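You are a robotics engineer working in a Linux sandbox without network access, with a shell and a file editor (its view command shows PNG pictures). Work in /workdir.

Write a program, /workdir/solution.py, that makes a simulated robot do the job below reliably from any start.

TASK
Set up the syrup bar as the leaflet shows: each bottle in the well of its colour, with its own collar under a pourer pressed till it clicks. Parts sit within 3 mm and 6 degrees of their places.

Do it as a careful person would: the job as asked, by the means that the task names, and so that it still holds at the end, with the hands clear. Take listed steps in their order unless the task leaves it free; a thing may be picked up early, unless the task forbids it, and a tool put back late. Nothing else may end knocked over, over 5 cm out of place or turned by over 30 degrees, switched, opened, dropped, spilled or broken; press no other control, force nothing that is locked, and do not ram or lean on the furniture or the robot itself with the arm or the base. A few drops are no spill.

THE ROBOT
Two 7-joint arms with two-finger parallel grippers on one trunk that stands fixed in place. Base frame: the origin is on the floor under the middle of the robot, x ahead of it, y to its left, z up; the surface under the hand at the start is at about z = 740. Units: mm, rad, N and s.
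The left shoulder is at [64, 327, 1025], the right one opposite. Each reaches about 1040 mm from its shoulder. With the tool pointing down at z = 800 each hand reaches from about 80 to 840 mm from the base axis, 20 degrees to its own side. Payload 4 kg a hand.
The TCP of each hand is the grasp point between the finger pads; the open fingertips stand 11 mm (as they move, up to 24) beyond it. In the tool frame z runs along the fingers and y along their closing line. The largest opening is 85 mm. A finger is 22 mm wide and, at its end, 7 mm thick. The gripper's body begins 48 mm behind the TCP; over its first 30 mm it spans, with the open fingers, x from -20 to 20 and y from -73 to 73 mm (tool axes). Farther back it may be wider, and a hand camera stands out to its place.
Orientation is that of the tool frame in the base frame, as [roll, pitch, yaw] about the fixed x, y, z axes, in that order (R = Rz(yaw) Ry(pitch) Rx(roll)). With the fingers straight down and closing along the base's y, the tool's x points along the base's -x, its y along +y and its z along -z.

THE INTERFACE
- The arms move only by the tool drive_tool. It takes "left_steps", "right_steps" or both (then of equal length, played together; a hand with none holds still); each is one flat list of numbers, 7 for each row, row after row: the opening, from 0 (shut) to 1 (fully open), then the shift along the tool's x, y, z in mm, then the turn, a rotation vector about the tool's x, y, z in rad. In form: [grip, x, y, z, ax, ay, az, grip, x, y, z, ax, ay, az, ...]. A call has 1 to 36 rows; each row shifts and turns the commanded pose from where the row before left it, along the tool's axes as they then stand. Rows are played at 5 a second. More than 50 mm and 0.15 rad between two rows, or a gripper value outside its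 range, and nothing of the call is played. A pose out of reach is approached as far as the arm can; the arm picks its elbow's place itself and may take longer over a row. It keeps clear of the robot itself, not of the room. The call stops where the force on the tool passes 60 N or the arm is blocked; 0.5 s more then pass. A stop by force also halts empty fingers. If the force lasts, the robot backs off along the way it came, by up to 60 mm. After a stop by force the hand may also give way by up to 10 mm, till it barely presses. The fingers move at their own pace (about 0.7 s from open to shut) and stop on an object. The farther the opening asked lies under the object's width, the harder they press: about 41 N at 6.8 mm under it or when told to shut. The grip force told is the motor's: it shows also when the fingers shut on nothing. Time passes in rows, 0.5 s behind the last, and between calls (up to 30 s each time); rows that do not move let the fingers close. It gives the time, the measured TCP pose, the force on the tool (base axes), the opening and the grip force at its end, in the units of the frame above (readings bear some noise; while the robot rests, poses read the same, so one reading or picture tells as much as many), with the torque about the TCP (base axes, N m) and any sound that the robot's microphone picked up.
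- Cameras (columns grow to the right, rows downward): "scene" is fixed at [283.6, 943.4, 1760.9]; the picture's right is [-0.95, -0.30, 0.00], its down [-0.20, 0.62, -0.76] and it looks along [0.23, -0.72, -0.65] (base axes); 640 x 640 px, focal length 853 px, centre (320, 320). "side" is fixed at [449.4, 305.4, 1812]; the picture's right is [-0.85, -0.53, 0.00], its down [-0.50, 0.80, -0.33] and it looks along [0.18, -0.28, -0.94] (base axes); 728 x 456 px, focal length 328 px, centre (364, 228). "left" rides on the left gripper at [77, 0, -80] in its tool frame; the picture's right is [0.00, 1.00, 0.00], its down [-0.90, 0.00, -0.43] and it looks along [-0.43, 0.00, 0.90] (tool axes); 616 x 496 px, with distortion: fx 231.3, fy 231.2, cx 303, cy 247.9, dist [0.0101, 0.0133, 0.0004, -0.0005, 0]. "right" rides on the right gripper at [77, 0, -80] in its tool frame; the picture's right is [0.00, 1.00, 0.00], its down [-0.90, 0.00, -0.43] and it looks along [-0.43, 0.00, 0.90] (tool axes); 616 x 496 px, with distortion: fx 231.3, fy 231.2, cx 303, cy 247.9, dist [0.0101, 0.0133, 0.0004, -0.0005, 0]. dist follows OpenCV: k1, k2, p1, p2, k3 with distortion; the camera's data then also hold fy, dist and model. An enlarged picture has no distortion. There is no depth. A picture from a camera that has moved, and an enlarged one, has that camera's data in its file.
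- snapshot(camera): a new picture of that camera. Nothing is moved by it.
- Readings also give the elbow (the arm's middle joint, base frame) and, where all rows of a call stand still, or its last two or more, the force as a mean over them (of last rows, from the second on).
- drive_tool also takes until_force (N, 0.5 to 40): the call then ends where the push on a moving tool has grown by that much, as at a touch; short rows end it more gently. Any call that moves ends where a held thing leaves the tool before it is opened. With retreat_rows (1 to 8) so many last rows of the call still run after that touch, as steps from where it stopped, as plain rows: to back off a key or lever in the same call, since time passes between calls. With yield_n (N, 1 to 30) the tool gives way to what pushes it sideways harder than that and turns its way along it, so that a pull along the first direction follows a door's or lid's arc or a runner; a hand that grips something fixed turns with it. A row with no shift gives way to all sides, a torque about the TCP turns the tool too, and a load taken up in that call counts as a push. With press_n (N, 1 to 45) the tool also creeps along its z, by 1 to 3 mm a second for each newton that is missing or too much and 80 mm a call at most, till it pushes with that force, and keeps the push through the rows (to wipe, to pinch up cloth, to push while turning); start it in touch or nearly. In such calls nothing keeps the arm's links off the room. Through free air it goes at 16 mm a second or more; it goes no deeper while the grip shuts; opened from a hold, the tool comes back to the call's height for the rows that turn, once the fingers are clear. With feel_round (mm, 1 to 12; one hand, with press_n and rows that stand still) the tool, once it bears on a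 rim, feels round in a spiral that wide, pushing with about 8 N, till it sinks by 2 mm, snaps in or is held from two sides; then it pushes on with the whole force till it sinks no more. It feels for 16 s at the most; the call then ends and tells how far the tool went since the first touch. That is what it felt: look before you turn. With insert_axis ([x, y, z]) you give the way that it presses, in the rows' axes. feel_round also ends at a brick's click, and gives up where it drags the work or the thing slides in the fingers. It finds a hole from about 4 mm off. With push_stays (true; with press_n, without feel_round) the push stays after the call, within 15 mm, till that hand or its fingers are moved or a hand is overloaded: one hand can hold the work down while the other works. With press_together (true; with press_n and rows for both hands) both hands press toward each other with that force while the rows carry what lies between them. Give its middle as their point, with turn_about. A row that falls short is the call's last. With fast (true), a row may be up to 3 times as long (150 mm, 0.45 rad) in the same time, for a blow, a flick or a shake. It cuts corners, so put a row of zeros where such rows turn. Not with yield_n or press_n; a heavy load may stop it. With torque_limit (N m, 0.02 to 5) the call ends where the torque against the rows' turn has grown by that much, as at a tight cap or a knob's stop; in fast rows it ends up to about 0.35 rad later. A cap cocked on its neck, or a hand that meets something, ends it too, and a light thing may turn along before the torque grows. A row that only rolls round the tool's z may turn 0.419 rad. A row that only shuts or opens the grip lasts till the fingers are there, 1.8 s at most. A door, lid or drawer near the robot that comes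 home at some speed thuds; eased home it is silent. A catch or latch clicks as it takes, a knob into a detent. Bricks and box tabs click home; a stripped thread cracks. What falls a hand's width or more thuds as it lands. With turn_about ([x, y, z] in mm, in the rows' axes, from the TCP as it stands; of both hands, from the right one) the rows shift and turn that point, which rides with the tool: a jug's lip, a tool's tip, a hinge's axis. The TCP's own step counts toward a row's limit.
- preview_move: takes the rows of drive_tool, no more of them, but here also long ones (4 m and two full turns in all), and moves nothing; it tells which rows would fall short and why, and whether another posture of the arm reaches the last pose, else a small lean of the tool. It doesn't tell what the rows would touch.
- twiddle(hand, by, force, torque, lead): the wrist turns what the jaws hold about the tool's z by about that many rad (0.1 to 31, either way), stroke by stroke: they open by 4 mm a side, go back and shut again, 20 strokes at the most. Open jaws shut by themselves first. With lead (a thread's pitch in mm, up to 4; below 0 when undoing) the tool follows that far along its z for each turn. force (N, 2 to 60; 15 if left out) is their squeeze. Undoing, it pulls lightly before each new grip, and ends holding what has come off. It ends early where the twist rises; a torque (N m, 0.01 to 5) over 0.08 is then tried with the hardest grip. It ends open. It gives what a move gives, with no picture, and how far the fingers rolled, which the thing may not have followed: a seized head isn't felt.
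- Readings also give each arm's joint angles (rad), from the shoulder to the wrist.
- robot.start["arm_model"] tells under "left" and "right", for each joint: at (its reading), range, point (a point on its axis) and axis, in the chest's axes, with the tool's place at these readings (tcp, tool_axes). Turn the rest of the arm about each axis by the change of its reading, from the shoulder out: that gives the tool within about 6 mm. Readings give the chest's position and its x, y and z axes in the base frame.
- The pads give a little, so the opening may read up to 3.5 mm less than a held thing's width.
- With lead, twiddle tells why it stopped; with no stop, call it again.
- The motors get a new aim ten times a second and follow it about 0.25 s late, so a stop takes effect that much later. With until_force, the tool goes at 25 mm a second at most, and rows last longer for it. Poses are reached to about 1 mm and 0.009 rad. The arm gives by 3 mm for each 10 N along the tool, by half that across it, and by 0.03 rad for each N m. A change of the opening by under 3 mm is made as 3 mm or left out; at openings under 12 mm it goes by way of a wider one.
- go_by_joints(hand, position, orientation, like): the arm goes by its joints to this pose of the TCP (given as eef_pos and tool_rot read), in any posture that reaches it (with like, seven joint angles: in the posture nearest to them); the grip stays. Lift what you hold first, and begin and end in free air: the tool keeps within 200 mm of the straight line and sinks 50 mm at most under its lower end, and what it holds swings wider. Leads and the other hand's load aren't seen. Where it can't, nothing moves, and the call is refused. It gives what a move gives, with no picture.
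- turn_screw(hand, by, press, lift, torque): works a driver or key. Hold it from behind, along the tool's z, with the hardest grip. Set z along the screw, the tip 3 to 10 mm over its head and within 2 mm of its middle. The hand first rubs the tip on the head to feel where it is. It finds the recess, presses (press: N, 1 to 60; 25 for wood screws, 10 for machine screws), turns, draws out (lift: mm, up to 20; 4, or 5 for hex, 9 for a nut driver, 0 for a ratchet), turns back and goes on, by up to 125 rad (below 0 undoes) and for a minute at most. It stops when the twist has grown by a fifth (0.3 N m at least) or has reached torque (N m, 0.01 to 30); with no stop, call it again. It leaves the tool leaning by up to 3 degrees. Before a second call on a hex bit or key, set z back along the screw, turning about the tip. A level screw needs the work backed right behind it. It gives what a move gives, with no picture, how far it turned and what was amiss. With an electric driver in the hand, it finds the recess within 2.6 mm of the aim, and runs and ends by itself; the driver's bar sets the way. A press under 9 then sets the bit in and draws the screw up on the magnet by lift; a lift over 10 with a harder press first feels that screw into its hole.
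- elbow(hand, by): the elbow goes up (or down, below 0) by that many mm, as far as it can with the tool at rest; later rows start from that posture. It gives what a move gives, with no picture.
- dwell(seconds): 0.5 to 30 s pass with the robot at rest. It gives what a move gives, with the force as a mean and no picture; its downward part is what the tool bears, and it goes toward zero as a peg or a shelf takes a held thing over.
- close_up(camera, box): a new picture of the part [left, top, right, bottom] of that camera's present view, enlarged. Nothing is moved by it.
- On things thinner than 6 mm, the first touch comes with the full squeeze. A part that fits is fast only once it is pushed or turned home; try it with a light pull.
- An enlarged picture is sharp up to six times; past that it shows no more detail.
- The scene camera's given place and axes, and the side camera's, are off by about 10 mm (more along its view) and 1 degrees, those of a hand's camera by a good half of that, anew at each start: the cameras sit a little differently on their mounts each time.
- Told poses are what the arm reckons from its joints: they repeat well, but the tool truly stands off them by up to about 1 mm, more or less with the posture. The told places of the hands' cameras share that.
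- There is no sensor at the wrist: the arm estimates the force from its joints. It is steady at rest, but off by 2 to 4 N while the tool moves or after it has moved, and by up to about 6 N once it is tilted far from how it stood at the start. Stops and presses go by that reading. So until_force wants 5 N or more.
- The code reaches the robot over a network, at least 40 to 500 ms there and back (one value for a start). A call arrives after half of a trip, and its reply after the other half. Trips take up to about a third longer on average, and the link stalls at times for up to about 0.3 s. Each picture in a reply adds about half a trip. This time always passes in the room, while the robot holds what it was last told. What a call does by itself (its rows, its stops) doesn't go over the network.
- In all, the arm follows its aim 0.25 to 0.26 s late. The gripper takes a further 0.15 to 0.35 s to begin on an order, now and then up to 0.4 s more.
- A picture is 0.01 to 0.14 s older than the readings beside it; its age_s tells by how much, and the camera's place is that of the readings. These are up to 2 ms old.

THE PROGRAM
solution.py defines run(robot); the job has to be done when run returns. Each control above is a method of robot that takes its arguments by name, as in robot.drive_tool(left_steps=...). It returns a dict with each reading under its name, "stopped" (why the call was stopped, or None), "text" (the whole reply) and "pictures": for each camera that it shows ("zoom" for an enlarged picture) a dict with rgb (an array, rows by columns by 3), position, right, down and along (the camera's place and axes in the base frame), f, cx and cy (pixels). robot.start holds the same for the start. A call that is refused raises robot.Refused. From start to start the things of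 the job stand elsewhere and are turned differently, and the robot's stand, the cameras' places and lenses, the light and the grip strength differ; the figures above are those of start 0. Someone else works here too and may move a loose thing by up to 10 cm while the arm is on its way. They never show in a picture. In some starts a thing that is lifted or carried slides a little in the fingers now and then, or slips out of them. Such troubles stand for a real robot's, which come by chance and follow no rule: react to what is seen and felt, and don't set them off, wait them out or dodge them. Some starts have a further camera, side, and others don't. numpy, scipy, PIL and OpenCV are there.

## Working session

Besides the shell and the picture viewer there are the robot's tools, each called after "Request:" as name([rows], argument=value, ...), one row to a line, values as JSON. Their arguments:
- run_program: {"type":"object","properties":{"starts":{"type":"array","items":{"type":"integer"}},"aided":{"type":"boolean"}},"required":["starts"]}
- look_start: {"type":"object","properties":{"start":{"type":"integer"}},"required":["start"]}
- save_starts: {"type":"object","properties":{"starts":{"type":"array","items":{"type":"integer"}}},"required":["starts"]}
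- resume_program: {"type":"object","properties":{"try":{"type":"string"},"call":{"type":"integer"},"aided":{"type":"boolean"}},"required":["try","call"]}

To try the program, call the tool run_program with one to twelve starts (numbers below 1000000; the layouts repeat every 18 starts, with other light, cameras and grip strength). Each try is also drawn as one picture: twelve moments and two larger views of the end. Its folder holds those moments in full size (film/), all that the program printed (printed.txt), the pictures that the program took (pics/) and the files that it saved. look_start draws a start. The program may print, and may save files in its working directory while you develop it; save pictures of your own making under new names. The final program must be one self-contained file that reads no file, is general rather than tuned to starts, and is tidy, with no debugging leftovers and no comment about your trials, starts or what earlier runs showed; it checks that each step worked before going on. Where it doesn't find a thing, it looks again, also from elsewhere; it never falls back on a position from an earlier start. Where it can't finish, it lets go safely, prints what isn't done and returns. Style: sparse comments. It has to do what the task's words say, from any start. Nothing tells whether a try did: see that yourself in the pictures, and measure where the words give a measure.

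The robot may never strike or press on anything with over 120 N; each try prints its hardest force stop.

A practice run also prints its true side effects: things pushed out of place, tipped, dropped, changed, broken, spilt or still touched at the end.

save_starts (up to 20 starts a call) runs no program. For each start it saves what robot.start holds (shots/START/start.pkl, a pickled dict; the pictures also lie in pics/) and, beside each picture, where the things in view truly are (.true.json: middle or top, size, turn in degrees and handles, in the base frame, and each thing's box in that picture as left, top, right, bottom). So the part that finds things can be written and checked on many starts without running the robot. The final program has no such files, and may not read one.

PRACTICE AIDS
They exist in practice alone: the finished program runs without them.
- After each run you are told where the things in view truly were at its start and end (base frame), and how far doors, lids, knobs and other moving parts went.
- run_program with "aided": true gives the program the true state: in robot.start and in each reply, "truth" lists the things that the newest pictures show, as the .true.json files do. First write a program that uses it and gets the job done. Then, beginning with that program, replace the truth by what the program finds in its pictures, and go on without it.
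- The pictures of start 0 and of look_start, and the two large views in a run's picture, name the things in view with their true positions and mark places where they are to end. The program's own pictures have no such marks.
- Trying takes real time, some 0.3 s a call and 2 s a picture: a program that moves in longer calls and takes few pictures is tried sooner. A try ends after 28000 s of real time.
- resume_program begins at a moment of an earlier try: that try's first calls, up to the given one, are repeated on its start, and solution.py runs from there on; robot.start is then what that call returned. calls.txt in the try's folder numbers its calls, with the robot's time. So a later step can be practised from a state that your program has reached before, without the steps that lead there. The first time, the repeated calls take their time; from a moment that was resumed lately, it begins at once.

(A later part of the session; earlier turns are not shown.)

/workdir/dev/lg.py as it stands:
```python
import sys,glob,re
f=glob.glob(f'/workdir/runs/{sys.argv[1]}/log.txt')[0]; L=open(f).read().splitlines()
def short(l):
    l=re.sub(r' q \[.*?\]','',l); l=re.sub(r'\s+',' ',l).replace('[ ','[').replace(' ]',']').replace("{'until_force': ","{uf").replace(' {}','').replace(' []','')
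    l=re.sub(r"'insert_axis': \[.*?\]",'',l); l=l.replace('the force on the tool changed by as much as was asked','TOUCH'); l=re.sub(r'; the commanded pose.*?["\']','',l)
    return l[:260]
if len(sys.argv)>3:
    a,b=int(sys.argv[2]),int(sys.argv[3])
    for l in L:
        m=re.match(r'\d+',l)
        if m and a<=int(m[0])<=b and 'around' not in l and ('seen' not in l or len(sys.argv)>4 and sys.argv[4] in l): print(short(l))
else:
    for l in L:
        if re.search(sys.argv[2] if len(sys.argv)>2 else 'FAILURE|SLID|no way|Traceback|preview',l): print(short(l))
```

```bash
cd /workdir; cat src/e_job.py
```

```text
class Failure(Exception):
    pass


class NoWay(Failure):
    pass


class Link:
    """The robot's controls, with the newest readings and the count of clicks heard."""

    def __init__(self, robot):
        self.robot, self.reading, self.clicks = robot, robot.start, 0

    def call(self, control, **arguments):
        try:
            reply = getattr(self.robot, control)(**arguments)
        except self.robot.Refused as refusal:
            raise Failure(f"{control} was refused: {refusal}") from None
        count_call(reply)  #dev
        if "left_eef_pos" in reply:
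            self.reading = reply
        self.clicks += sum(row.startswith("heard") and ("snap" in row or "click" in row)
                           for row in reply["text"].splitlines())
        return reply


class Arm:
    def __init__(self, link, name):
        self.link, self.name, self.side = link, name, 1 if name == "left" else -1
        start = link.reading
        self.shoulder = np.array([60.0, 330.0 * self.side, 0]) + start["chest position"]
        self.eye, self.lens = Eye(), start["pictures"][name]
        self.opening, self.aim = 1.0, self.tool
        self.rest = pose(attitude(15 * self.side, 12), (400, 490 * self.side, 1130))

    def read(self, what):
        return self.link.reading[f"{self.name}_{what}"]

    @property
    def tool(self):
        return pose(Rotation.from_euler("xyz", self.read("tool_rot")).as_matrix(), self.read("eef_pos"))

    @property
    def gap(self):
        return self.read("finger_gap")

    def rows(self, tools, split=True):
        rows, at = [], self.aim
        for tool in tools:
            step = np.linalg.inv(at) @ tool
            count = int(max(np.linalg.norm(step[:3, 3]) / 49, np.radians(angle_between(at, tool)) / 0.147)) + 1
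            swing = Rotation.from_matrix(step[:3, :3]).as_rotvec() / (count if split else 1)
            for k in range(count if split else 1):
                shift = Rotation.from_rotvec(-k * swing).apply(step[:3, 3]) / (count if split else 1)
                rows.append([self.opening, *shift, *swing])
            at = tool
        return np.array(rows)

    def drive(self, tools, **options):
        """Plays these tool poses. Returns why the arm stopped early, or None."""
        rows = self.rows(tools)
        for first in range(0, len(rows), 36):
            reply = self.link.call("drive_tool", **{f"{self.name}_steps": rows[first:first + 36].ravel().tolist()},
                                   **options)
            if reply["stopped"]:
                break
        tool, aim = self.tool, tools[-1]
        astray = np.linalg.norm((tool - aim)[:3, 3]) > 2.5 or angle_between(tool, aim) > 0.7
        trust = 1.0 if reply["stopped"] or astray else 0.25
        swing = Rotation.from_matrix(aim[:3, :3].T @ tool[:3, :3]).as_rotvec()
        self.aim = pose(aim[:3, :3] @ cv2.Rodrigues(trust * swing)[0], (aim + trust * (tool - aim))[:3, 3])
        log(" ", self.name, len(rows), options, "at", tool[:3, 3], attitude_angles(tool).round(1), "err", (tool - aim)[:3, 3], "F", self.read("contact_force"), "gap", self.gap, "q", np.degrees(self.read("joint angles")).round(), notes(reply))  #dev
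        return reply["stopped"]

    def move(self, tool, speed=45.0):
        return self.drive([*line(self.aim, tool, speed), tool])

    def creep(self, tool, force, step=5.0):
        """Moves slowly and stops at a touch. Returns whether it touched."""
        count = int(np.linalg.norm((tool - self.aim)[:3, 3]) / step) + 1
        way = [pose(tool[:3, :3], at) for at in np.linspace(self.aim[:3, 3], tool[:3, 3], count + 1)[1:]]
        return self.drive(way, until_force=force) is not None

    def press(self, force, rows, along=np.zeros(3), **options):
        way = [shifted(self.aim, along * (k + 1) / rows) for k in range(rows)]
        self.drive(way, press_n=force, insert_axis=(-self.aim[2, :3]).tolist(), **options)
        self.aim = self.tool

    def rise(self, tool):
        """Goes up to the pose, also where a push has left the commanded pose below the measured one."""
        for _ in range(3):
            if self.move(tool, 30) or self.tool[2, 3] > tool[2, 3] - 2.5:
                break

    def open_to(self, gap):
        self.opening = float(np.clip(gap / WIDE, 0, 1))
        return self.drive([self.aim] * 2)

    def holds(self, width):
        return self.read("grasp_force") > 5 and width - 4.5 < self.gap < width + 2.5

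    def reaches(self, tools):
        tools = tools[np.unique(np.linspace(0, len(tools) - 1, 36).round().astype(int))]
        try:
            reply = self.link.call("preview_move", **{f"{self.name}_steps": self.rows(tools, False).ravel().tolist()})
        except Failure:
            return False
        if "every row is in reach" not in reply["text"]: log("  preview:", reply["text"][:260])  #dev
        return "every row is in reach" in reply["text"]

    def unwind(self):
        """Goes to the resting pose in the plain elbow-up posture."""
        self.move(shifted(self.aim, UP * max(0, 1110 - self.aim[2, 3])))
        if self.aim[0, 3] > 560:
            self.move(pose(self.aim[:3, :3], (520, self.aim[1, 3], 1130)))
        self.link.call("go_by_joints", hand=self.name, position=self.rest[:3, 3].tolist(), like=ELBOW_UP,
                       orientation=Rotation.from_matrix(self.rest[:3, :3]).as_euler("xyz").tolist())
        self.aim = self.tool

    def look(self, points=None):
        """A picture of the whole view, or an enlarged one around these points."""
        whole = View(self.lens, self.eye, self.tool, self.gap)
        frame = [0, 0, *whole.size.tolist()]
        if points is not None:
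            uv = whole.project(points).clip(0, whole.size)
            half = np.clip((np.ptp(uv, axis=0) / whole.size).max() * 0.6, 1 / 10, 1 / 2) * whole.size
            middle = ((uv.min(0) + uv.max(0)) / 2).clip(half, whole.size - half)
            frame = np.r_[middle - half, middle + half].astype(int).tolist()
        picture = self.link.call("close_up", camera=self.name, box=frame)["pictures"]["zoom"]
        view = View(picture, self.eye, self.tool, self.gap)
        keep(view)  #dev
        return view


# For each kind: height of its origin in the finished bar, and how far it goes down from the first touch.
SEATS = {"bottle": (WELL_FLOOR, 29), "collar": (WELL_FLOOR + 122, 26), "pourer": (WELL_FLOOR + 137, 11),
         "cup": (WELL_FLOOR, 29), "post": (WELL_FLOOR, 29), "sign": (WELL_FLOOR + 190, 18)}
LIFT, HOVER, ABOVE = 42.0, 60.0, 15.0


class Plan:
    """How an arm takes a part and where it sets it: at its goal if final, else at a stopover on the table."""

    def __init__(self, cost, arm, part, grasp, pick, pick_gap, place, place_gap, final):
        self.cost, self.arm, self.part, self.grasp, self.final = cost, arm, part, grasp, final
        self.pick, self.pick_gap, self.place, self.place_gap = pick, pick_gap, place, place_gap
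        self.held = np.linalg.inv(grasp.frame)
        self.target = place @ self.held
        self.rise = ABOVE + final * SEATS[part.kind][1]

    def over_target(self):
        return shifted(self.target @ np.linalg.inv(self.held), UP * self.rise)


class Bench:
    """What is known of the table, and the planning over it."""

    def __init__(self, arms):
        self.arms, self.active = arms, None
        self.rack = self.leaflet = self.block = None
        self.parts = ([Part(kind, colour) for kind in ("bottle", "collar") for colour in FLAVOURS]
                      + [Part(kind) for kind in ["pourer"] * 5 + ["cup", "post", "post", "sign"]])

    @property
    def table(self):
        return TABLE if self.rack is None else self.rack[2, 3]

    def fixtures(self):
        solids = []
        if self.rack is not None:
            solids += [Solid(self.rack, (RACK_FRONT, RACK_BACK), (-RACK_END, RACK_END), (0, RACK_TOP - 0.5)),
                       Solid(self.rack, (RACK_FRONT, RACK_BACK), (-RACK_END - 16, RACK_END + 16), (0, 6))]
        if self.leaflet is not None:
            solids += [Solid(self.leaflet @ LEAFLET_LEAN, (-6, 10), (-216, 216), (0, 330)),
                       Solid(self.leaflet, (40, 200), (-216, 216), (0, 70))]
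        if self.block is not None:
            solids.append(Solid(self.block, (-61, 61), (-26, 26), (0, 30)))
        return solids

    def solids(self, arm, without=None):
        idle = next(other for other in self.arms if other is not arm)
        solids = self.fixtures() + [Solid(pose(pos=idle.rest[:3, 3]), zs=(-30, 450), radius=115)]
        return solids + [solid for part in self.parts if part is not without and part.frame is not None
                         for solid in solids_of(part)]

    def ends(self, arm, part, frame, grasps, margins, rise, fine=False):
        """For each of the grasps, the best few tool poses at this frame: (cost, pose, finger opening)."""
        solids, ends = self.solids(arm, part), {}
        for width in {grasp.width for grasp in grasps}:
            group = [grasp for grasp in grasps if grasp.width == width]
            tools = twins(part, frame, fine)[None] @ np.array([grasp.frame for grasp in group])[:, None]
            rated = rate(arm.shoulder, tools.reshape(-1, 4, 4), np.add(width, margins), solids, self.table, rise,
                         solids_of(part, frame))
            for grasp, own, cost, gap in zip(group, tools, *np.reshape(rated, (2, len(group), -1))):
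                ends[grasp] = [(cost[k], own[k], gap[k]) for k in np.argsort(cost)[:3] if np.isfinite(cost[k])]
        return {grasp: ends[grasp] for grasp in grasps if ends[grasp]}

    def picks(self, part, frame, fine=False):
        grasps = grasps_for(part, frame, fine)
        return {arm: self.ends(arm, part, frame, grasps, (18, 9, 5)[:2 + fine], LIFT, fine) for arm in self.arms}

    def plans(self, part, picks, goal, final=True):
        """Ways to set the part at goal after one of these picks, the best first."""
        plans, rise = [], ABOVE + final * SEATS[part.kind][1]
        for arm, own in picks.items():
            grasps = [grasp for grasp in own if grasp.final or not final]
            for grasp, places in self.ends(arm, part, goal, grasps, (12, 7), rise).items():
                for pick, place in product(own[grasp], places):
                    cost = (pick[0] + place[0] + grasp.cost + 0.3 * (arm is not self.active)
                            + angle_between(pick[1], place[1]) / 400)
                    plans.append(Plan(cost, arm, part, grasp, *pick[1:], *place[1:], final))
        return sorted(plans, key=lambda plan: plan.cost)

    def stopovers(self, part):
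        """Free places in easy reach where the part can be set down and taken anew."""
        spots = grid(np.arange(400, 561, 20.0), np.arange(-420, 421, 20.0), self.table + 12).reshape(-1, 3)
        solids = self.solids(self.arms[0], part)
        room = clearance(spots[:, None], 0.0, solids, 200.0 if part.kind == "sign" else 90.0)
        cost = -room + np.linalg.norm(spots[:, :2] - (450, self.rack[1, 3]), axis=1) / 10
        for _ in range(3):
            spot = spots[cost.argmin()]
            if room[cost.argmin()] > (165 if part.kind == "sign" else 42):
                rest = part.rests[0]
                for yaw in range(0, 180 if part.kind == "sign" else 360, 30) if len(rest.yaws) > 1 else (0,):
                    yield pose(turn("z", yaw), (spot[0], spot[1], self.table)) @ rest.frame
            cost[np.linalg.norm(spots - spot, axis=1) < 120] = np.inf

    def options(self, part, goal):
        """Plans that take the part to its goal or, if that is too awkward, to a stopover, the best first."""
        for fine in (False, True):
            picks = self.picks(part, part.frame, fine)
            direct, relayed = self.plans(part, picks, goal)[:30], []
            least = direct[0].cost if direct else np.inf
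            for spot in self.stopovers(part) if least > 4.2 and part.kind != "post" else ():
                first = self.plans(part, picks, spot, final=False)[:10]
                second = self.plans(part, self.picks(part, spot), goal) if first else []
                if second and second[0].cost < least - 0.5:
                    relayed += first
                    total = first[0].cost + second[0].cost
                    for plan in first:
                        plan.cost = 1 + 0.6 * plan.cost + second[0].cost
                    if total < 6:
                        break
            yield from sorted(direct + relayed, key=lambda plan: plan.cost)[:40]

    def carry_way(self, plan, start, end):
        part, arm = plan.part, plan.arm
        if part.kind == "sign":
            load = box(np.linspace(-156, 156, 27), (-12, 12), (0, 50))
        else:
            load = np.vstack([ring(radius, z, 8) for radius, low, high in part.solids
                              for z in np.linspace(low, high, int((high - low) / 30) + 2)])
        return route(arm.shoulder, start, end, plan.grasp.width, self.solids(arm, part), self.table,
                     apply(plan.held, load), keep_tilt=part.kind in ("bottle", "cup") and part.rest is part.rests[0])

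    def hover(self, arm, tool, least=HOVER):
        """The pose over this one from which the open hand looks."""
        tools = np.array([shifted(tool, UP * up) for up in least + np.arange(0, 150, 25)])
        tools = within_reach(arm.shoulder, tools, FULL_REACH)
        room = clearance(*arm_spheres(arm.shoulder, tools, WIDE), self.solids(arm))
        return tools[np.minimum(room, 8).argmax()]
```

```bash
cd /workdir; sed -n 1,290p src/f_run.py
```

```text
# Where the left hand looks from: x, y, z, azimuth and tilt. The right hand's places are their mirror images.
TABLE_STATIONS = ((400, 420, 1120, 0, 15), (620, 470, 1130, 0, 20), (400, 90, 1120, 0, 15), (720, 150, 1070, -15, 30))
RACK_STATIONS = ((-40, 110, 1000, -100, 20), (-60, 60, 1000, 70, 8))
SLIDES = np.eye(6)[:2]
ROLL = 22.0
MOST_MISSES = 6


def stations(arm, places, offset):
    return [pose(attitude(azimuth * arm.side, tilt), np.add((x, y * arm.side, z), offset))
            for x, y, z, azimuth, tilt in places]


class Job(Bench):
    def __init__(self, robot):
        self.link = Link(robot)
        super().__init__([Arm(self.link, "left"), Arm(self.link, "right")])
        self.wells, self.surveys = {}, 0

    def kind(self, kind, placed=None):
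        return [part for part in self.parts if part.kind == kind and placed in (None, part.placed)]

    def go(self, arm, tool):
        """Takes the empty hand to the pose, after the other one has gone to rest."""
        if self.active not in (None, arm):
            self.go(self.active, self.active.rest)
        self.active = arm
        for _ in range(2):
            way = route(arm.shoulder, arm.aim, tool, arm.gap, self.solids(arm), self.table)
            if way is not None and arm.reaches(way):
                if arm.drive([*way, way[-1]]):
                    raise Failure("the arm was stopped on its way")
                return
            log("  no way", way is None)  #dev
            arm.unwind()
        if tool is not arm.rest:
            raise NoWay("the arm has no way there")

    def visit(self, arm, tools):
        """Takes the hand in turn to those of the poses that are free and in reach."""
        for tool in tools:
            room = clearance(*arm_spheres(arm.shoulder, tool[None], WIDE), self.solids(arm))[0]
            if room > 20 and np.isfinite(strain(arm.shoulder, tool)):
                try:
                    self.go(arm, tool)
                except NoWay:
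                    continue
                yield tool

    def lookouts(self, arm, point, distance=300.0):
        """Two poses from which this hand's camera sees the point from different sides."""
        rots = np.array([attitude(azimuth, tilt) for azimuth in range(0, 360, 20) for tilt in (0, 15, 30, 45, 60)])
        along = rots @ CAMERA_AXES[2]
        tools = pose(rots, point - distance * along - rots @ CAMERA_AT)
        room = clearance(*arm_spheres(arm.shoulder, tools, WIDE), self.solids(arm))
        cost = np.where(room > 25, strain(arm.shoulder, tools), np.inf) + 4 * ramp(along[:, 2], -0.95, -0.5)
        for _ in range(2):
            best = cost.argmin()
            yield tools[best]
            cost = cost + 3 * ramp(along @ along[best], 0.8, 1)

    def survey(self, focus=None):
        """Looks over the table, each time from somewhat different places and closely at the focus."""
        first = not self.wells
        offset = np.array([(0, 0, 0), (-50, 40, 0), (-20, -60, -15), (-70, -20, 10)][self.surveys % 4])
        self.surveys += 1
        views, close = [], []
        for arm in sorted(self.arms, key=lambda arm: arm is not self.active):
            own = [arm.look() for _ in self.visit(arm, stations(arm, TABLE_STATIONS, offset))]
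            if first and own:
                balance(own)
                if self.rack is None:
                    frame, score = search(own, RACK_REST, (450, 900, -400, 400), 4, TABLE)[0]
                    log("rack", frame[:3, 3], score)  #dev
                    self.rack = frame if score > 0.6 else None
            views += own
            if self.rack is not None:
                for _ in self.visit(arm, stations(arm, RACK_STATIONS, offset * (0.5, 1, 0) + (*self.rack[:2, 3], 0))):
                    views.append(arm.look())
                    if first:
                        close += [views[-1], arm.look(apply(self.rack, flat((-50, 60), (-80, 80), RACK_TOP)))]
            if focus is not None and (focus[1] > 0) == (arm.side > 0):
                for _ in self.visit(arm, self.lookouts(arm, focus)):
                    views += [arm.look(), arm.look(focus + ring(110, 0, 8))]
        if first:
            self.measure_rack(close)
        self.find_parts(views)

    def measure_rack(self, views):
        if len({id(view.eye) for view in views}) == 2:
            yaw = np.degrees(np.arctan2(self.rack[1, 0], self.rack[0, 0]))
            self.rack, share = calibrate(views, np.r_[self.rack[:3, 3], yaw])
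            labels = np.array([apply(self.rack, grid(np.arange(-55, -40, 2), y + np.arange(-27, 28, 2), RACK_TOP))
                               for _, y in WELLS]).reshape(6, -1, 3)
            seen = np.array([[view.sample(np.where(view.map("hand"), np.float32("nan"), view.map(colour)), labels)
                              for view in views] for colour in FLAVOURS])
            shown = np.nanmean(seen, (1, 3))
            wells = linear_sum_assignment(-np.nan_to_num(shown))[1]
            log("calibrated", self.rack[:3, 3], np.degrees(self.rack[1, 0]), share, [a.eye.mount * [1, 1, 1, 1e3, 1e3, 1e3] for a in self.arms], wells, shown[range(5), wells])  #dev
            if share > 0.8 and shown[range(5), wells].min() > 0.2:
                self.wells = dict(zip(FLAVOURS + (None,), WELLS[[*wells, *np.setdiff1d(range(6), wells)]]))
                return
        self.rack = None
        for arm in self.arms:
            arm.eye.mount = np.zeros(6)
        raise Failure("the rack and its labels were not made out")

    def find_parts(self, views):
        rack = [solid.corners for solid in self.fixtures()[:2]]
        frame, score = search(views, LEAFLET_REST, (700, 1050, -450, 450), 4, self.table, rack)[0]
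        self.leaflet = frame if score > 0.8 or self.leaflet is None else self.leaflet
        log("leaflet", frame[:3, 3], score)  #dev
        block = Part("block")
        for quality, frame in sightings(views, block, block.rest, BENCH, self.table, rack, 3)[:1]:
            self.block = frame if quality > 0.45 else self.block
            log("block", frame[:3, 3], quality)  #dev
        groups = {}
        for part in self.parts:
            if not part.settled:
                groups.setdefault(part.name, []).append(part)
        for group in sorted(groups.values(), key=lambda group: group[0].small):
            before = [part.frame for part in group if part.frame is not None]
            found = self.sight(views, group, False)
            if len(found) < len(group):
                found += self.sight(views, group, True)
            for part, frame in zip(group, found + [None] * len(group)):
                part.frame = frame
                part.sure = frame is not None and any(np.linalg.norm((frame - old)[:3, 3]) < 4 for old in before)

    def sight(self, views, group, on_rack):
        """Frames at which parts of this sort show on the table or on the rack's top, the likeliest first."""
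        part, (x, y), found = group[0], self.rack[:2, 3], []
        region = (x + RACK_FRONT, x + RACK_BACK, y - RACK_END, y + RACK_END) if on_rack else BENCH
        for k, rest in enumerate(part.rests):
            if rest.marks:
                seen = sightings(views, part, rest, region, self.table + on_rack * RACK_TOP,
                                 self.screens(part, on_rack), len(group) + 4)
            else:
                seen = self.posts_in_block(views, part) if part.kind == "post" and not on_rack else []
            doubt = (0.8 if k and part.kind != "pourer" else 1) * (0.7 if on_rack else 1)
            found += [(quality * doubt, frame) for quality, frame in seen]
        found.sort(key=lambda sighting: -sighting[0])
        log("seen", part.name, on_rack * "on rack", [(round(q, 2), *f[:2, 3].round(1).tolist(), round(f[2, 2])) for q, f in found[:len(group) + 2]])  #dev
        frames = []
        for quality, frame in found:
            if quality > 0.33 and all(np.linalg.norm(part.middle(frame) - part.middle(other)) > 27 for other in frames):
                frames.append(frame)
        return frames[:len(group)]

    def posts_in_block(self, views, post):
        for hole in apply(self.block, [(33, 0, 0), (-33, 0, 0)]) if self.block is not None else ():
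            frame, share = fit(views, post, pose(pos=hole), 1.5 * SLIDES, (2.5, 1.5, 1), floor=hole[2] + BLOCK_TOP + 8)
            yield 1.5 * np.nan_to_num(share), frame

    def screens(self, part, on_rack=False):
        """Bodies that may hide this loose part or be mistaken for it."""
        hulls = [hull for other in self.parts if other.frame is not None and other is not part
                 and (other.settled or part.small and not other.small) for hull in other.hulls()]
        if part.small and not on_rack:
            hulls += [solid.corners for solid in self.fixtures()[:3]]
        if self.block is not None and (part.small or part.kind == "post"):
            hulls.append(apply(self.block, box((-66, 66), (-31, 31), (0, BLOCK_TOP))))
        return hulls

    def before(self, view, part, frame=None):
        """The other parts' bodies that are nearer to the camera than this one."""
        far = np.linalg.norm(part.middle(frame) - view.place)
        return [hull for other in self.parts if other is not part and other.frame is not None
                for hull in other.hulls() if np.linalg.norm(hull.mean(0) - view.place) < far]

    def check_around(self, arm, target):
        """Makes sure that the loose parts near the target still lie where they were seen."""
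        view = arm.look()
        for part in self.parts:
            if part.settled or part.frame is None or np.linalg.norm(part.middle() - target.middle()) > 220:
                continue
            hidden = self.before(view, part) + self.screens(part, part.frame[2, 3] > self.table + 30)
            share = fit([view], part, part.frame, 2 * SLIDES, (2.5, 1.5, 1), hidden)[1]
            log("   around", part.name, round(share, 2), part.sure)  #dev
            if share < 0.2 and not part.sure:
                raise Failure(f"the {part.name} is not where it was")

    def inspect(self, arm, part):
        """Takes the part's pose from a close look. Returns how it differs from what was known."""
        guesses = part.lookalikes()
        view = arm.look(np.vstack([hull for guess in guesses for hull in part.hulls(guess)]))
        floor = self.table + BLOCK_TOP + 8 if part.kind == "post" and part.rest is part.rests[0] else 0.0
        frame, share = max((match(view, part, guess, table_twists(part.rest, 2.5), self.before(view, part), floor)
                            for guess in guesses), key=lambda result: np.nan_to_num(result[1]))
        change = frame @ np.linalg.inv(part.frame)
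        log("inspect", part.name, (frame - part.frame)[:3, 3], angle_between(frame, part.frame).round(1), round(share, 2), "colour 1 at", frame[:3, 3])  #dev
        note_fit("inspect", part, frame, part.frame, share)  #dev
        if share > 0.68:
            part.frame = frame
            return change
        if share < 0.45 or not part.sure:
            part.perched = False
            raise Failure(f"the {part.name} is not where it was")
        part.sure = False
        return np.eye(4)

    def goals(self, part):
        """The free places that this part may have in the finished bar."""
        height = self.table + SEATS[part.kind][0]
        if part.kind in ("bottle", "cup"):
            spots = apply(self.rack, [(*self.wells[part.colour], 0)])
        elif part.kind == "post":
            spots = apply(self.rack, np.c_[HOLES, [0, 0]])
        elif part.kind == "sign":
            a, b = (apply(post.frame, (0, 0, 200)) for post in self.kind("post"))
            return [pose(turn("z", np.degrees(np.arctan2(*(a - b)[1::-1]))), (*(a + b)[:2] / 2, height))]
        else:
            spots = [bottle.frame[:3, 3] for bottle in self.kind("bottle") if part.colour in (None, bottle.colour)]
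        taken = [other.frame[:2, 3] for other in self.kind(part.kind) if other.settled and other is not part]
        return [pose(pos=(*spot[:2], height)) for spot in spots
                if all(np.linalg.norm(spot[:2] - other) > 20 for other in taken)]

    def choose(self, parts):
        """The part that is easiest to place now, with its goal."""
        rated = []
        for part in parts:
            picks = self.picks(part, part.frame)
            for goal in self.goals(part):
                cost = min([plan.cost for plan in self.plans(part, picks, goal)[:1]] + [9])
                rated.append((cost + 2 * part.misses, part, goal))
        return min(rated, key=lambda entry: entry[0])[1:]

    def approach(self, part, goal):
        """Brings a hand over the part and looks at it. Returns the plan."""
        refusals = 0
        for plan in self.options(part, goal):
            arm, lifted = plan.arm, shifted(plan.pick, UP * LIFT)
            way = self.carry_way(plan, lifted, plan.over_target())
            if way is None:
                continue
            log("plan", part.name, arm.name, round(plan.cost, 2), "direct" if plan.final else "relay", "pick", plan.pick[:3, 3], attitude_angles(plan.pick).round(), plan.pick_gap, "place", plan.place[:3, 3], attitude_angles(plan.place).round(), plan.place_gap)  #dev
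            try:
                self.go(arm, self.hover(arm, plan.pick, max(HOVER, self.table + 180 - plan.pick[2, 3])))
                if arm.reaches(np.array([plan.pick, lifted, *way[::2], way[-1], plan.place])):
                    break
                if not refusals:
                    arm.unwind()
            except NoWay:
                pass
            refusals += 1
            if refusals == 6:
                raise Failure(f"the {part.name} is out of reach")
        else:
            raise NoWay(f"there is no way to place the {part.name}")
        plan.pick = self.close_in(arm, part, plan.pick)
        return self.approach(part, goal) if plan.pick is None else plan

    def close_in(self, arm, part, tool):
        """Corrects the tool's pose at the part by a close look. None if the part lies too differently for that."""
        self.check_around(arm, part)
        if arm.move(self.hover(arm, tool)):
            raise Failure("the arm was stopped on its way")
        known = part.frame
        tool = self.inspect(arm, part) @ tool
        near = np.linalg.norm((part.frame - known)[:3, 3]) < 5 and angle_between(part.frame, known) < 8
        return tool if near else None

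    def roll_free(self, part):
        """Rolls a pourer that lies too close to something a little toward open space, under the fingertips."""
        yaw, options = np.degrees(np.arctan2(*part.frame[1::-1, 2])), []
        top = (*apply(part.frame, (0, 0, 9))[:2], part.hulls()[0][:, 2].max())
        leans = [(90, 0), (-90, 0), *product((0, 180), range(-45, 46, 15))]
        for arm, side in product(self.arms, (90, -90)):
            way, solids = turn("z", yaw + side)[:, 0], self.solids(arm, part)
            tools = np.array([pose(attitude(yaw + azimuth, tilt), top - 3 * way)
                              @ pose(pos=(10 * np.sign(tilt), 0, -tip_reach(0))) for azimuth, tilt in leans])
            costs = sum(rate(arm.shoulder, shifted(tools, way * along), (0,), solids, self.table, LIFT)[0]
                        for along in (0, ROLL))
            room = clearance(np.vstack(part.hulls())[None] + way * ROLL, 0.0, solids)[0]
            options += [(cost - room, arm, tool, way) for cost, tool in zip(costs, tools) if cost < np.inf and room > 0]
        if not options:
            raise Failure("a pourer lies where it cannot be taken")
        _, arm, tool, way = min(options, key=lambda option: option[0])
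        log("roll", arm.name, _, tool[:3, 3], attitude_angles(tool), way)  #dev
        self.go(arm, self.hover(arm, tool, self.table + 180 - tool[2, 3]))
        tool = self.close_in(arm, part, tool)
        if tool is not None:
            arm.open_to(0)
            arm.move(shifted(tool, UP * 14))
            arm.creep(shifted(tool, UP * -3), 6)
            if arm.tool[2, 3] > tool[2, 3] - 2:
                arm.press(7, 3)
                arm.press(7, 10, way * ROLL)
                part.frame, part.sure = shifted(part.frame, way * ROLL / 2), False
            self.withdraw()
```

```bash
cd /workdir; sed -n 290,540p src/f_run.py
```

```text
            self.withdraw()

    def take(self, plan):
        arm, part, width = plan.arm, plan.part, plan.grasp.width
        arm.open_to(plan.pick_gap)
        if (arm.move(shifted(plan.pick, UP * min(LIFT, 26 + plan.pick_gap / 6)))
                or arm.creep(plan.pick, 8) and arm.tool[2, 3] > plan.pick[2, 3] + 2):
            raise Failure(f"the fingers met something over the {part.name}")
        arm.open_to(width - 4 if part.kind == "cup" else 0)
        if not arm.holds(width):
            arm.open_to(plan.pick_gap)
            raise Failure(f"the fingers missed the {part.name}")
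        plan.held = shifted(plan.held, apply(np.linalg.inv(arm.tool), plan.pick[:3, 3]) * (1, 0, 1))

    def carry(self, plan, end):
        way = self.carry_way(plan, plan.arm.aim, end)
        if way is None or plan.arm.drive([*way, way[-1]]):
            raise Failure(f"the {plan.part.name} was not carried to its place")

    def in_hand(self, plan):
        """Looks whether the held part has slid, and if so takes its new pose in the hand. Returns the picture."""
        arm, part = plan.arm, plan.part
        if not arm.holds(plan.grasp.width):
            raise Failure(f"the {part.name} slipped out")
        frame = arm.tool @ plan.held
        view = arm.look(np.vstack(part.hulls(frame)))
        x, y, z = arm.tool[:3, :3].T
        pivot, none = apply(frame, plan.grasp.point), np.zeros(3)
        twists = np.block([[x, none], [z, none], [none, y], [y, none], [none, x], [none, z]])
        still, share = match(view, part, frame, twists * np.c_[[0.4, 0.4, 0.003, 0.3, 0.003, 0.003]], pivot=pivot)
        slid, better = match(view, part, still, twists[:3] * np.c_[[3, 3, 0.06]], pivot=pivot)
        log("  in hand", arm.tool[:3, :3].T @ (still - frame)[:3, 3], angle_between(still, frame).round(1), round(share, 2), "loose", arm.tool[:3, :3].T @ (slid - frame)[:3, 3], angle_between(slid, frame).round(1), round(better, 2), "SLID" if better > share + 0.1 else "")  #dev
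        note_fit("hand", part, slid if better > share + 0.1 else still, frame, share, pivot)  #dev
        plan.held = np.linalg.inv(arm.tool) @ (slid if better > share + 0.1 and part.kind != "sign" else still)
        return view

    def rack_offset(self, view, part, frame):
        """How far the rack shows from its known place in this picture: the arm's own error in this posture."""
        hidden = [hull for other in self.parts if other.frame is not None
                  for hull in other.hulls(frame if other is part else None)]
        seen, share = fit([view], Rack, self.rack, 0.8 * SLIDES, (2, 1.2, 1), hidden)
        log("  rack offset", (seen - self.rack)[:2, 3], round(share, 2))  #dev
        return (seen - self.rack)[:3, 3] if share > 0.6 else np.zeros(3)

    def line_up(self, plan):
        """Brings the held part over its target, however it sits in the hand. Returns the last picture."""
        for _ in range(3):
            before = plan.held
            view = self.in_hand(plan)
            if np.linalg.norm((plan.held - before)[:3, 3]) < 2 and angle_between(plan.held, before) < 2:
                break
            self.carry(plan, plan.over_target())
        return view

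    def insert(self, plan):
        """Lowers the held part into or onto its seat, feeling for it where it catches."""
        arm, part, depth = plan.arm, plan.part, SEATS[plan.part.kind][1]
        pecks = np.vstack([(0, 0, 0), ring(1, 0, 6)[[0, 3, 1, 4, 2, 5]], ring(2, 0, 8)[[0, 4, 2, 6, 1, 5, 3, 7]]])
        for peck in pecks @ turn("z", attitude_angles(plan.place)[0]).T * (1.4 if part.kind == "post" else 2.4):
            offset = self.rack_offset(self.line_up(plan), part, arm.tool @ plan.held)
            place = shifted(plan.target, offset + peck) @ np.linalg.inv(plan.held)
            arm.move(shifted(place, UP * (plan.rise - 4)))
            arm.creep(shifted(place, UP * -5), 6)
            touched = left = arm.tool[2, 3] - place[2, 3]
            if left > 2.5 and arm.holds(plan.grasp.width):
                if part.kind in ("collar", "pourer", "sign"):
                    arm.press(9, 3, feel_round=3.5)
                else:
                    arm.press(10, 4)
                if 2.5 < arm.tool[2, 3] - place[2, 3] < touched - 3:
                    arm.creep(pose(place[:3, :3], (*arm.aim[:2, 3], place[2, 3] - 3)), 10)
                left = arm.tool[2, 3] - place[2, 3]
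            log("  remaining", round(touched, 1), round(left, 1))  #dev
            if left < max(5, 0.38 * depth) or touched - left > 0.7 * depth:
                return
            arm.rise(shifted(place, UP * plan.rise))
        raise Failure(f"the {part.name} does not go in")

    def set_down(self, plan):
        """Lowers the held part onto the table."""
        self.line_up(plan)
        plan.arm.creep(shifted(plan.over_target(), UP * -(plan.rise + 4)), 6)

    def let_go(self, plan):
        arm = plan.arm
        arm.open_to(plan.place_gap)
        arm.rise(shifted(arm.tool, UP * LIFT))
        arm.move(self.hover(arm, plan.place))
        arm.open_to(WIDE)

    def put_back(self, plan):
        """Returns the held part to where it was taken from, or sets it down where the hand is."""
        arm = plan.arm
        back = plan.part.frame @ pose(plan.part.frame[:3, :3].T @ (plan.pick @ np.linalg.inv(plan.grasp.frame))[:3, :3])
        plan.target, plan.rise, plan.place, plan.place_gap = back, LIFT, plan.pick, plan.pick_gap
        arm.rise(shifted(arm.tool, UP * ABOVE))
        try:
            self.carry(plan, plan.over_target())
            self.set_down(plan)
        except Failure:
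            plan.place = pose(arm.aim[:3, :3], (*arm.aim[:2, 3], self.table + 20))
            if arm.holds(plan.grasp.width):
                arm.creep(plan.place, 6)
            plan.place = arm.tool
        self.let_go(plan)

    def seated(self, arm, part):
        """Looks whether the part sits at its goal, from other sides too if there is doubt."""
        goal, floor = part.frame, self.table + RACK_TOP + 15
        twists = np.diag([0.8] * 3 + [0.01 if part.kind == "post" else 0.002] * 3)
        others = self.visit(arm, self.lookouts(arm, part.middle(), 280.0 if part.kind == "sign" else 230.0))
        best = (goal, 0.0)
        for _ in chain([] if part.kind == "sign" else [arm.aim], others):
            view = arm.look(np.vstack(part.hulls(goal)))
            hidden = self.before(view, part)
            frame, share = match(view, part, goal, twists, hidden, floor)
            log("confirm", part.name, (frame - goal)[:3, 3], angle_between(frame, goal).round(1), round(share, 2))  #dev
            note_fit("confirm", part, frame, goal, share)  #dev
            if share > 0.6:
                if part.kind == "post":
                    part.frame = shifted(frame, -self.rack_offset(view, part, frame))
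                return True
            halfway = shifted(goal, UP * SEATS[part.kind][1] / 2)
            raised = match(view, part, halfway, np.diag([2, 2, 6, 0.04, 0.04, 0.01]), hidden, floor)
            best = max(best, raised, key=lambda result: result[1])
        part.frame, part.perched = best[0], best[1] > 0.6
        return False

    def click(self, part):
        """Presses the pourer home with the fingertips, on both sides of its spout. Returns whether it clicked."""
        heard, top = self.link.clicks, apply(part.frame, (0, 0, 18.5))
        tools = np.array([pose(attitude(azimuth, tilt), top) @ pose(pos=(10, 0, -tip_reach(15)))
                          for tilt in (6, 12, 20, 28) for azimuth in range(0, 360, 15)])
        options = []
        for arm in self.arms:
            costs = rate(arm.shoulder, tools, (15,), self.solids(arm, part), self.table, 45)[0]
            options += [(cost + attitude_angles(tool)[1] / 15 + (arm is not self.active), arm, tool)
                        for cost, tool in zip(costs, tools) if np.isfinite(cost)]
        for _, arm, tool in sorted(options, key=lambda option: option[0])[:2]:
            self.go(arm, shifted(tool, UP * 45))
            arm.open_to(15)
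            arm.move(shifted(tool, UP * 16))
            arm.creep(shifted(tool, UP * -6), 6)
            if arm.tool[2, 3] > tool[2, 3] - 3.5:
                for force in (22, 32, 40, 45):
                    if self.link.clicks == heard:
                        arm.press(force, 7)
                if self.link.clicks == heard:
                    arm.creep(shifted(arm.aim, UP * -6), 10, 1.0)
            arm.rise(shifted(tool, UP * 50))
            arm.open_to(WIDE)
            if self.link.clicks > heard:
                return True
        return False

    def place(self, part, goal):
        """One go at a part: to its goal, or to a stopover from which the goal is easier."""
        try:
            plan = self.approach(part, goal)
        except NoWay:
            if part.kind == "pourer" and part.frame[2, 2] < 0.7:
                return self.roll_free(part)
            raise
        arm, heard = plan.arm, self.link.clicks
        self.take(plan)
        part.perched = False
        try:
            if arm.move(shifted(plan.pick, UP * LIFT), 20):
                raise Failure(f"the {part.name} was not lifted")
            self.carry(plan, plan.over_target())
            if plan.final:
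                self.insert(plan)
            else:
                self.set_down(plan)
        except Failure:
            if arm.holds(plan.grasp.width):
                self.put_back(plan)
                raise
            part.frame = pose(part.frame[:3, :3], (*(arm.tool @ plan.held)[:2, 3], part.frame[2, 3]))
            raise Failure(f"the {part.name} slipped out") from None
        part.frame, part.sure = goal if plan.final else plan.target, False
        self.let_go(plan)
        if plan.final:
            if not self.seated(arm, part):
                raise Failure(f"the {part.name} is not in its place")
            part.perched = True
            if part.kind == "pourer" and self.link.clicks == heard and not self.click(part):
                raise Failure("a pourer did not click")
            part.placed, part.perched = True, False

    def withdraw(self):
        arm = self.active
        if arm is not None:
            arm.rise(shifted(arm.tool, UP * np.clip(self.table + 200 - arm.tool[2, 3], LIFT, 80)))
            arm.open_to(WIDE)

    def step(self, kind):
        """Places all parts of a kind. After a mishap it looks over the table anew."""
        while self.kind(kind, False):
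            checkpoint(self)  #dev
            left = self.kind(kind, False)
            part = left[0]
            try:
                if all(other.frame is None for other in left):
                    raise Failure(f"the {part.name} is not in sight")
                part, goal = self.choose([other for other in left if other.frame is not None])
                self.place(part, goal)
                part.misses += 0.5 * (not part.placed)
                if part.misses > MOST_MISSES:
                    raise Failure(f"the {part.name} cannot be brought to its place")
            except Failure as failure:
                log("FAILURE", failure)  #dev
                print("note:", failure)  #dev
                part.misses += 1
                if part.misses > MOST_MISSES:
                    raise
                self.withdraw()
                self.survey(None if part.frame is None else part.middle())

    def find_rack(self):
        if self.wells: return  #dev
        for arm in self.arms:
            arm.unwind()
        for attempts_left in (2, 1, 0):
            try:
                return self.survey()
            except Failure:
                if not attempts_left:
                    raise

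    def work(self):
        try:
            self.find_rack()
            for kind in SEATS:
                self.step(kind)
        except Failure as failure:
            print(f"Stopped: {failure}.")
        try:
            self.withdraw()
            if self.active is not None:
                self.go(self.active, self.active.rest)
        except Failure as failure:
            print(f"The hand did not get back to rest: {failure}.")
        left = [part.name for part in self.parts if not part.placed]
        print(f"Not done: {', '.join(left)}." if left else "The syrup bar is set up.")


def run(robot):
    Job(robot).work()
```

```bash
cd /workdir/dev; python3 lg.py 021_start34; python3 lg.py 021_start34 555 690 | grep -v "^.*seen\|around" | cut -c1-230 | head -90
```

```text
389 FAILURE the pourer is not where it was
451 FAILURE the pourer slipped out
517 FAILURE the pourer slipped out
565 no way True
568 no way True
570 no way True
572 no way True
574 no way True
576 no way True
578 no way True
580 no way True
582 no way True
584 no way True
586 no way True
588 no way True
590 FAILURE the pourer is out of reach
640 no way True
642 no way True
644 no way True
646 no way True
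648 no way True
650 no way True
652 no way True
654 no way True
656 no way True
658 no way True
660 no way True
662 no way True
664 FAILURE the pourer is out of reach
764 in hand [-0.3 -0. 0.4] 0.2 0.68 loose [-1.7 -0. -0.1] 1.2 0.8 SLID
804 in hand [0.2 -0. -0.1] 0.1 0.69 loose [2. -0. -1.9] 0.8 0.8 SLID
860 in hand [1. 0.2 0.8] 0.1 0.64 loose [1. 0.2 4.9] 0.8 0.74 SLID
876 in hand [0.6 -0.3 0.5] 0.1 0.74 loose [-2.3 -0.3 6.2] 0.5 0.85 SLID
913 FAILURE the post does not go in
555 right 13 at [330.3 -109.9 1129.2] [-0.2 15. -0.1] err [0.3 0.1 -0.8] F [0.6, -0.7, 1.3] gap 85.2
558 right 11 at [650.7 -170.6 1080.3] [14.9 30.2 0.1] err [0.7 -0.6 0.3] F [1.0, 0.1, 2.1] gap 85.2
561 right 15 at [605.7 -179.8 999.9] [100.1 19.9 0.2] err [0.8 0.3 -0.1] F [0.9, -1.9, 0.5] gap 85.2
564 right 27 at [585.7 -129.8 999.7] [-70.1 8.1 -0.3] err [0.8 0.3 -0.3] F [0.8, -1.4, 1.0] gap 85.2
565 leaflet [884. -138. 740.2] 1.1451884508132935
565 block [722.7 -466.8 740.2] 0.7978319370868671
565 == checkpoint 1030.1
565 plan pourer right 0.67 direct pick [346.5 369. 767.] [60. 20. -0.] 49.5 place [677. -16.2 910.] [36. 20. -0.] 43.5
565 no way True
566 right 6 at [585.3 -130.3 1109.9] [-70. 8.1 -0.2] err [0.2 -0.3 -0.1] F [-0.5, -1.2, 1.6] gap 85.2
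567 right 5 at [519.6 -130. 1129.9] [-70. 7.9 0.] err [-0.4 0.1 -0.1] F [0.5, -0.6, 1.4] gap 85.2
568 no way True
569 right 2 at [400. -490.2 1130.5] [-15. 12.1 -0.1] err [0. 0. 0.4] F [0.1, -0.3, 2.5] gap 85.2
570 plan pourer right 0.67 direct pick [346.5 369. 767.] [60. 20. -0.] 49.5 place [676.6 -15.6 910.] [24. 20. -0.] 43.5
570 no way True
571 right 2 at [400. -490.2 1130.5] [-15. 12.1 -0.1] err [0. 0. 0.] F [0.1, -0.4, 2.5] gap 85.2
572 no way True
573 right 2 at [400. -490.2 1130.5] [-15.1 12.1 -0.1] err [0. 0. 0.] F [0.2, -0.4, 2.5] gap 85.2
574 plan pourer right 0.68 direct pick [347.2 368.7 767.] [72. 20. -0.] 49.5 place [677. -16.2 910.] [36. 20. -0.] 43.5
574 no way True
575 right 2 at [400. -490.2 1130.5] [-15. 12.1 -0.1] err [0. 0. 0.] F [0.2, -0.4, 2.5] gap 85.2
576 no way True
577 right 2 at [400. -490.2 1130.5] [-15.1 12.1 -0.1] err [0. 0. 0.] F [0.2, -0.3, 2.5] gap 85.2
578 plan pourer right 0.68 direct pick [347.2 368.7 767.] [72. 20. -0.] 49.5 place [676.6 -15.6 910.] [24. 20. -0.] 43.5
578 no way True
579 right 2 at [400. -490.2 1130.5] [-15.1 12.1 -0.1] err [0. 0. 0.] F [0.2, -0.3, 2.5] gap 85.2
580 no way True
581 right 2 at [400. -490.2 1130.5] [-15. 12.1 -0.1] err [0. 0. 0.] F [0.1, -0.3, 2.5] gap 85.2
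582 plan pourer right 0.75 direct pick [346.5 369. 767.] [60. 20. -0.] 49.5 place [676.3 -14.9 910.] [12. 20. -0.] 43.5
582 no way True
583 right 2 at [400. -490.2 1130.5] [-15. 12.1 -0.1] err [0. 0. 0.] F [0.1, -0.3, 2.5] gap 85.2
584 no way True
585 right 2 at [400. -490.2 1130.5] [-15. 12.1 -0.1] err [0. 0. 0.] F [0.2, -0.3, 2.4] gap 85.2
586 plan pourer right 0.77 direct pick [347.2 368.7 767.] [72. 20. -0.] 49.5 place [676.3 -14.9 910.] [12. 20. -0.] 43.5
586 no way True
587 right 2 at [400. -490.2 1130.5] [-15.1 12.1 -0.1] err [0. 0. 0.] F [0.2, -0.3, 2.4] gap 85.2
588 no way True
589 right 2 at [400. -490.2 1130.5] [-15. 12.1 -0.1] err [0. 0. 0.] F [0.2, -0.3, 2.4] gap 85.2
590 FAILURE the pourer is out of reach
591 right 4 at [399.4 -490. 1171.8] [-15. 12.1 -0.1] err [-0.6 0.2 -0.7] F [0.2, 0.0, 0.8] gap 85.2
592 right 2 at [399.4 -490.1 1171.7] [-15.1 12.1 -0.1] err [-0.5 0. -0.6] F [0.2, 0.0, 0.8] gap 85.2
594 right 5 at [400.4 -419.8 1120.2] [-0.1 15.1 0.1] err [0.4 0.2 0.2] F [1.3, -0.7, 1.5] gap 85.2
597 right 8 at [620.2 -469. 1129.3] [-0. 20. 0.3] err [0.2 1. -0.7] F [-0.2, -0.2, 1.5] gap 85.2
600 right 13 at [399.8 -89.7 1119.7] [0.1 15.1 -0.1] err [-0.2 0.3 -0.3] F [1.3, -1.1, 1.0] gap 85.2
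603 right 11 at [719.9 -149.6 1069.1] [15.1 29.9 -0.2] err [-0.1 0.4 -0.9] F [0.7, -0.8, 0.8] gap 85.2
606 right 15 at [640.2 -160.2 999.3] [100. 20. 0.3] err [0.3 -0.1 -0.7] F [1.1, -1.3, 0.2] gap 85.2
609 right 27 at [619.5 -110.3 1000.5] [-70.1 8. -0.1] err [-0.4 -0.2 0.5] F [0.1, -0.1, 1.3] gap 85.2
612 right 14 at [399.3 -490.2 1129.8] [-15.2 12. -0.] err [-0.7 -0.2 -0.2] F [0.8, -0.8, 1.4] gap 85.2
614 left 5 at [400. 419.3 1120.1] [-0. 15.1 0.3] err [0. -0.7 0.1] F [0.0, -0.6, 2.3] gap 85.2
617 left 8 at [620.7 469.9 1129.6] [-0. 19.8 0.2] err [0.7 -0.1 -0.4] F [-1.4, 0.4, 0.1] gap 85.2
620 left 13 at [399.7 89.6 1120.] [-0.2 14.9 0.] err [-0.3 -0.4 0.] F [-1.4, -1.1, 0.3] gap 85.2
623 left 11 at [720.6 150.8 1069.6] [-14.8 30. 0.2] err [0.6 0.8 -0.4] F [1.5, 0.1, -0.4] gap 85.2
626 left 15 at [639.8 60.1 1000.8] [-99.9 19.9 0.2] err [-0.1 0.2 0.8] F [-0.6, 0.4, 0.4] gap 85.2
629 left 27 at [620.2 9.6 999.8] [69.9 7.9 -0.1] err [0.3 -0.3 -0.2] F [1.2, -1.1, 1.2] gap 85.2
632 left 13 at [399.9 372.6 950.4] [0.1 -0. 0.] err [-0.5 0.5 1.2] F [-0.1, -0.1, 0.7] gap 85.2
636 left 17 at [339.1 422.9 950.2] [100. 0.1 0.] err [-0.1 -0.6 1.] F [-0.1, -0.4, -1.3] gap 85.2
638 leaflet [884. -138. 740.2] 1.1093950271606445
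638 block [722.1 -466.3 740.2] 0.7825898833865496
638 == checkpoint 1150.2
638 plan pourer right 0.97 direct pick [346.2 368.3 767.] [60. 20. -0.] 49.5 place [677. -16.2 910.] [36. 20. -0.] 43.5
640 left 15 at [400.3 490.1 1130.6] [15. 11.7 -0.1] err [0.3 0.1 0.6] F [0.0, -0.4, -0.9] gap 85.2
640 no way True
641 right 2 at [399.5 -490. 1129.7] [-15.2 12. -0.] err [-0.3 0.1 -0.2] F [0.9, -1.0, 1.0] gap 85.2
642 no way True
643 right 2 at [399.5 -490. 1129.7] [-15.2 12. -0.] err [0. 0. 0.] F [0.9, -1.1, 0.9] gap 85.2
644 plan pourer right 0.97 direct pick [346.2 368.3 767.] [60. 20. -0.] 49.5 place [676.6 -15.6 910.] [24. 20. -0.] 43.5
644 no way True
645 right 2 at [399.5 -490. 1129.7] [-15.2 12. -0.] err [0. 0. 0.] F [0.9, -1.0, 0.9] gap 85.2
646 no way True
647 right 2 at [399.5 -490. 1129.7] [-15.2 12. -0.] err [0. 0. 0.] F [0.9, -1.0, 0.9] gap 85.2
648 plan pourer right 0.98 direct pick [346.9 368. 767.] [72. 20. -0.] 49.5 place [677. -16.2 910.] [36. 20. -0.] 43.5
648 no way True
649 right 2 at [399.5 -490. 1129.7] [-15.2 12. -0.] err [0. 0. 0.] F [0.9, -1.0, 0.9] gap 85.2
650 no way True
651 right 2 at [399.5 -490. 1129.7] [-15.2 12. -0.] err [0. 0. 0.] F [0.9, -1.0, 0.9] gap 85.2
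652 plan pourer right 0.98 direct pick [346.9 368. 767.] [72. 20. -0.] 49.5 place [676.6 -15.6 910.] [24. 20. -0.] 43.5
652 no way True
653 right 2 at [399.5 -490. 1129.7] [-15.2 12. -0.] err [0. 0. 0.] F [0.9, -1.1, 0.8] gap 85.2
654 no way True
655 right 2 at [399.5 -490. 1129.7] [-15.2 12. -0.] err [0. 0. 0.] F [1.0, -1.0, 0.9] gap 85.2
656 plan pourer right 1.05 direct pick [346.2 368.3 767.] [60. 20. -0.] 49.5 place [676.3 -14.9 910.] [12. 20. -0.] 43.5
656 no way True
657 right 2 at [399.5 -490. 1129.7] [-15.2 12. -0.] err [0. 0. 0.] F [1.0, -1.0, 0.8] gap 85.2
658 no way True
659 right 2 at [399.5 -490. 1129.7] [-15.2 12. -0.] err [0. 0. 0.] F [0.9, -1.1, 0.8] gap 85.2
660 plan pourer right 1.07 direct pick [346.9 368. 767.] [72. 20. -0.] 49.5 place [676.3 -14.9 910.] [12. 20. -0.] 43.5
660 no way True
661 right 2 at [399.5 -490. 1129.7] [-15.2 12. -0.] err [0. 0. 0.] F [0.9, -1.0, 0.8] gap 85.2
662 no way True
663 right 2 at [399.5 -490. 1129.7] [-15.2 12. -0.] err [0. 0. 0.] F [1.0, -1.0, 0.8] gap 85.2
```

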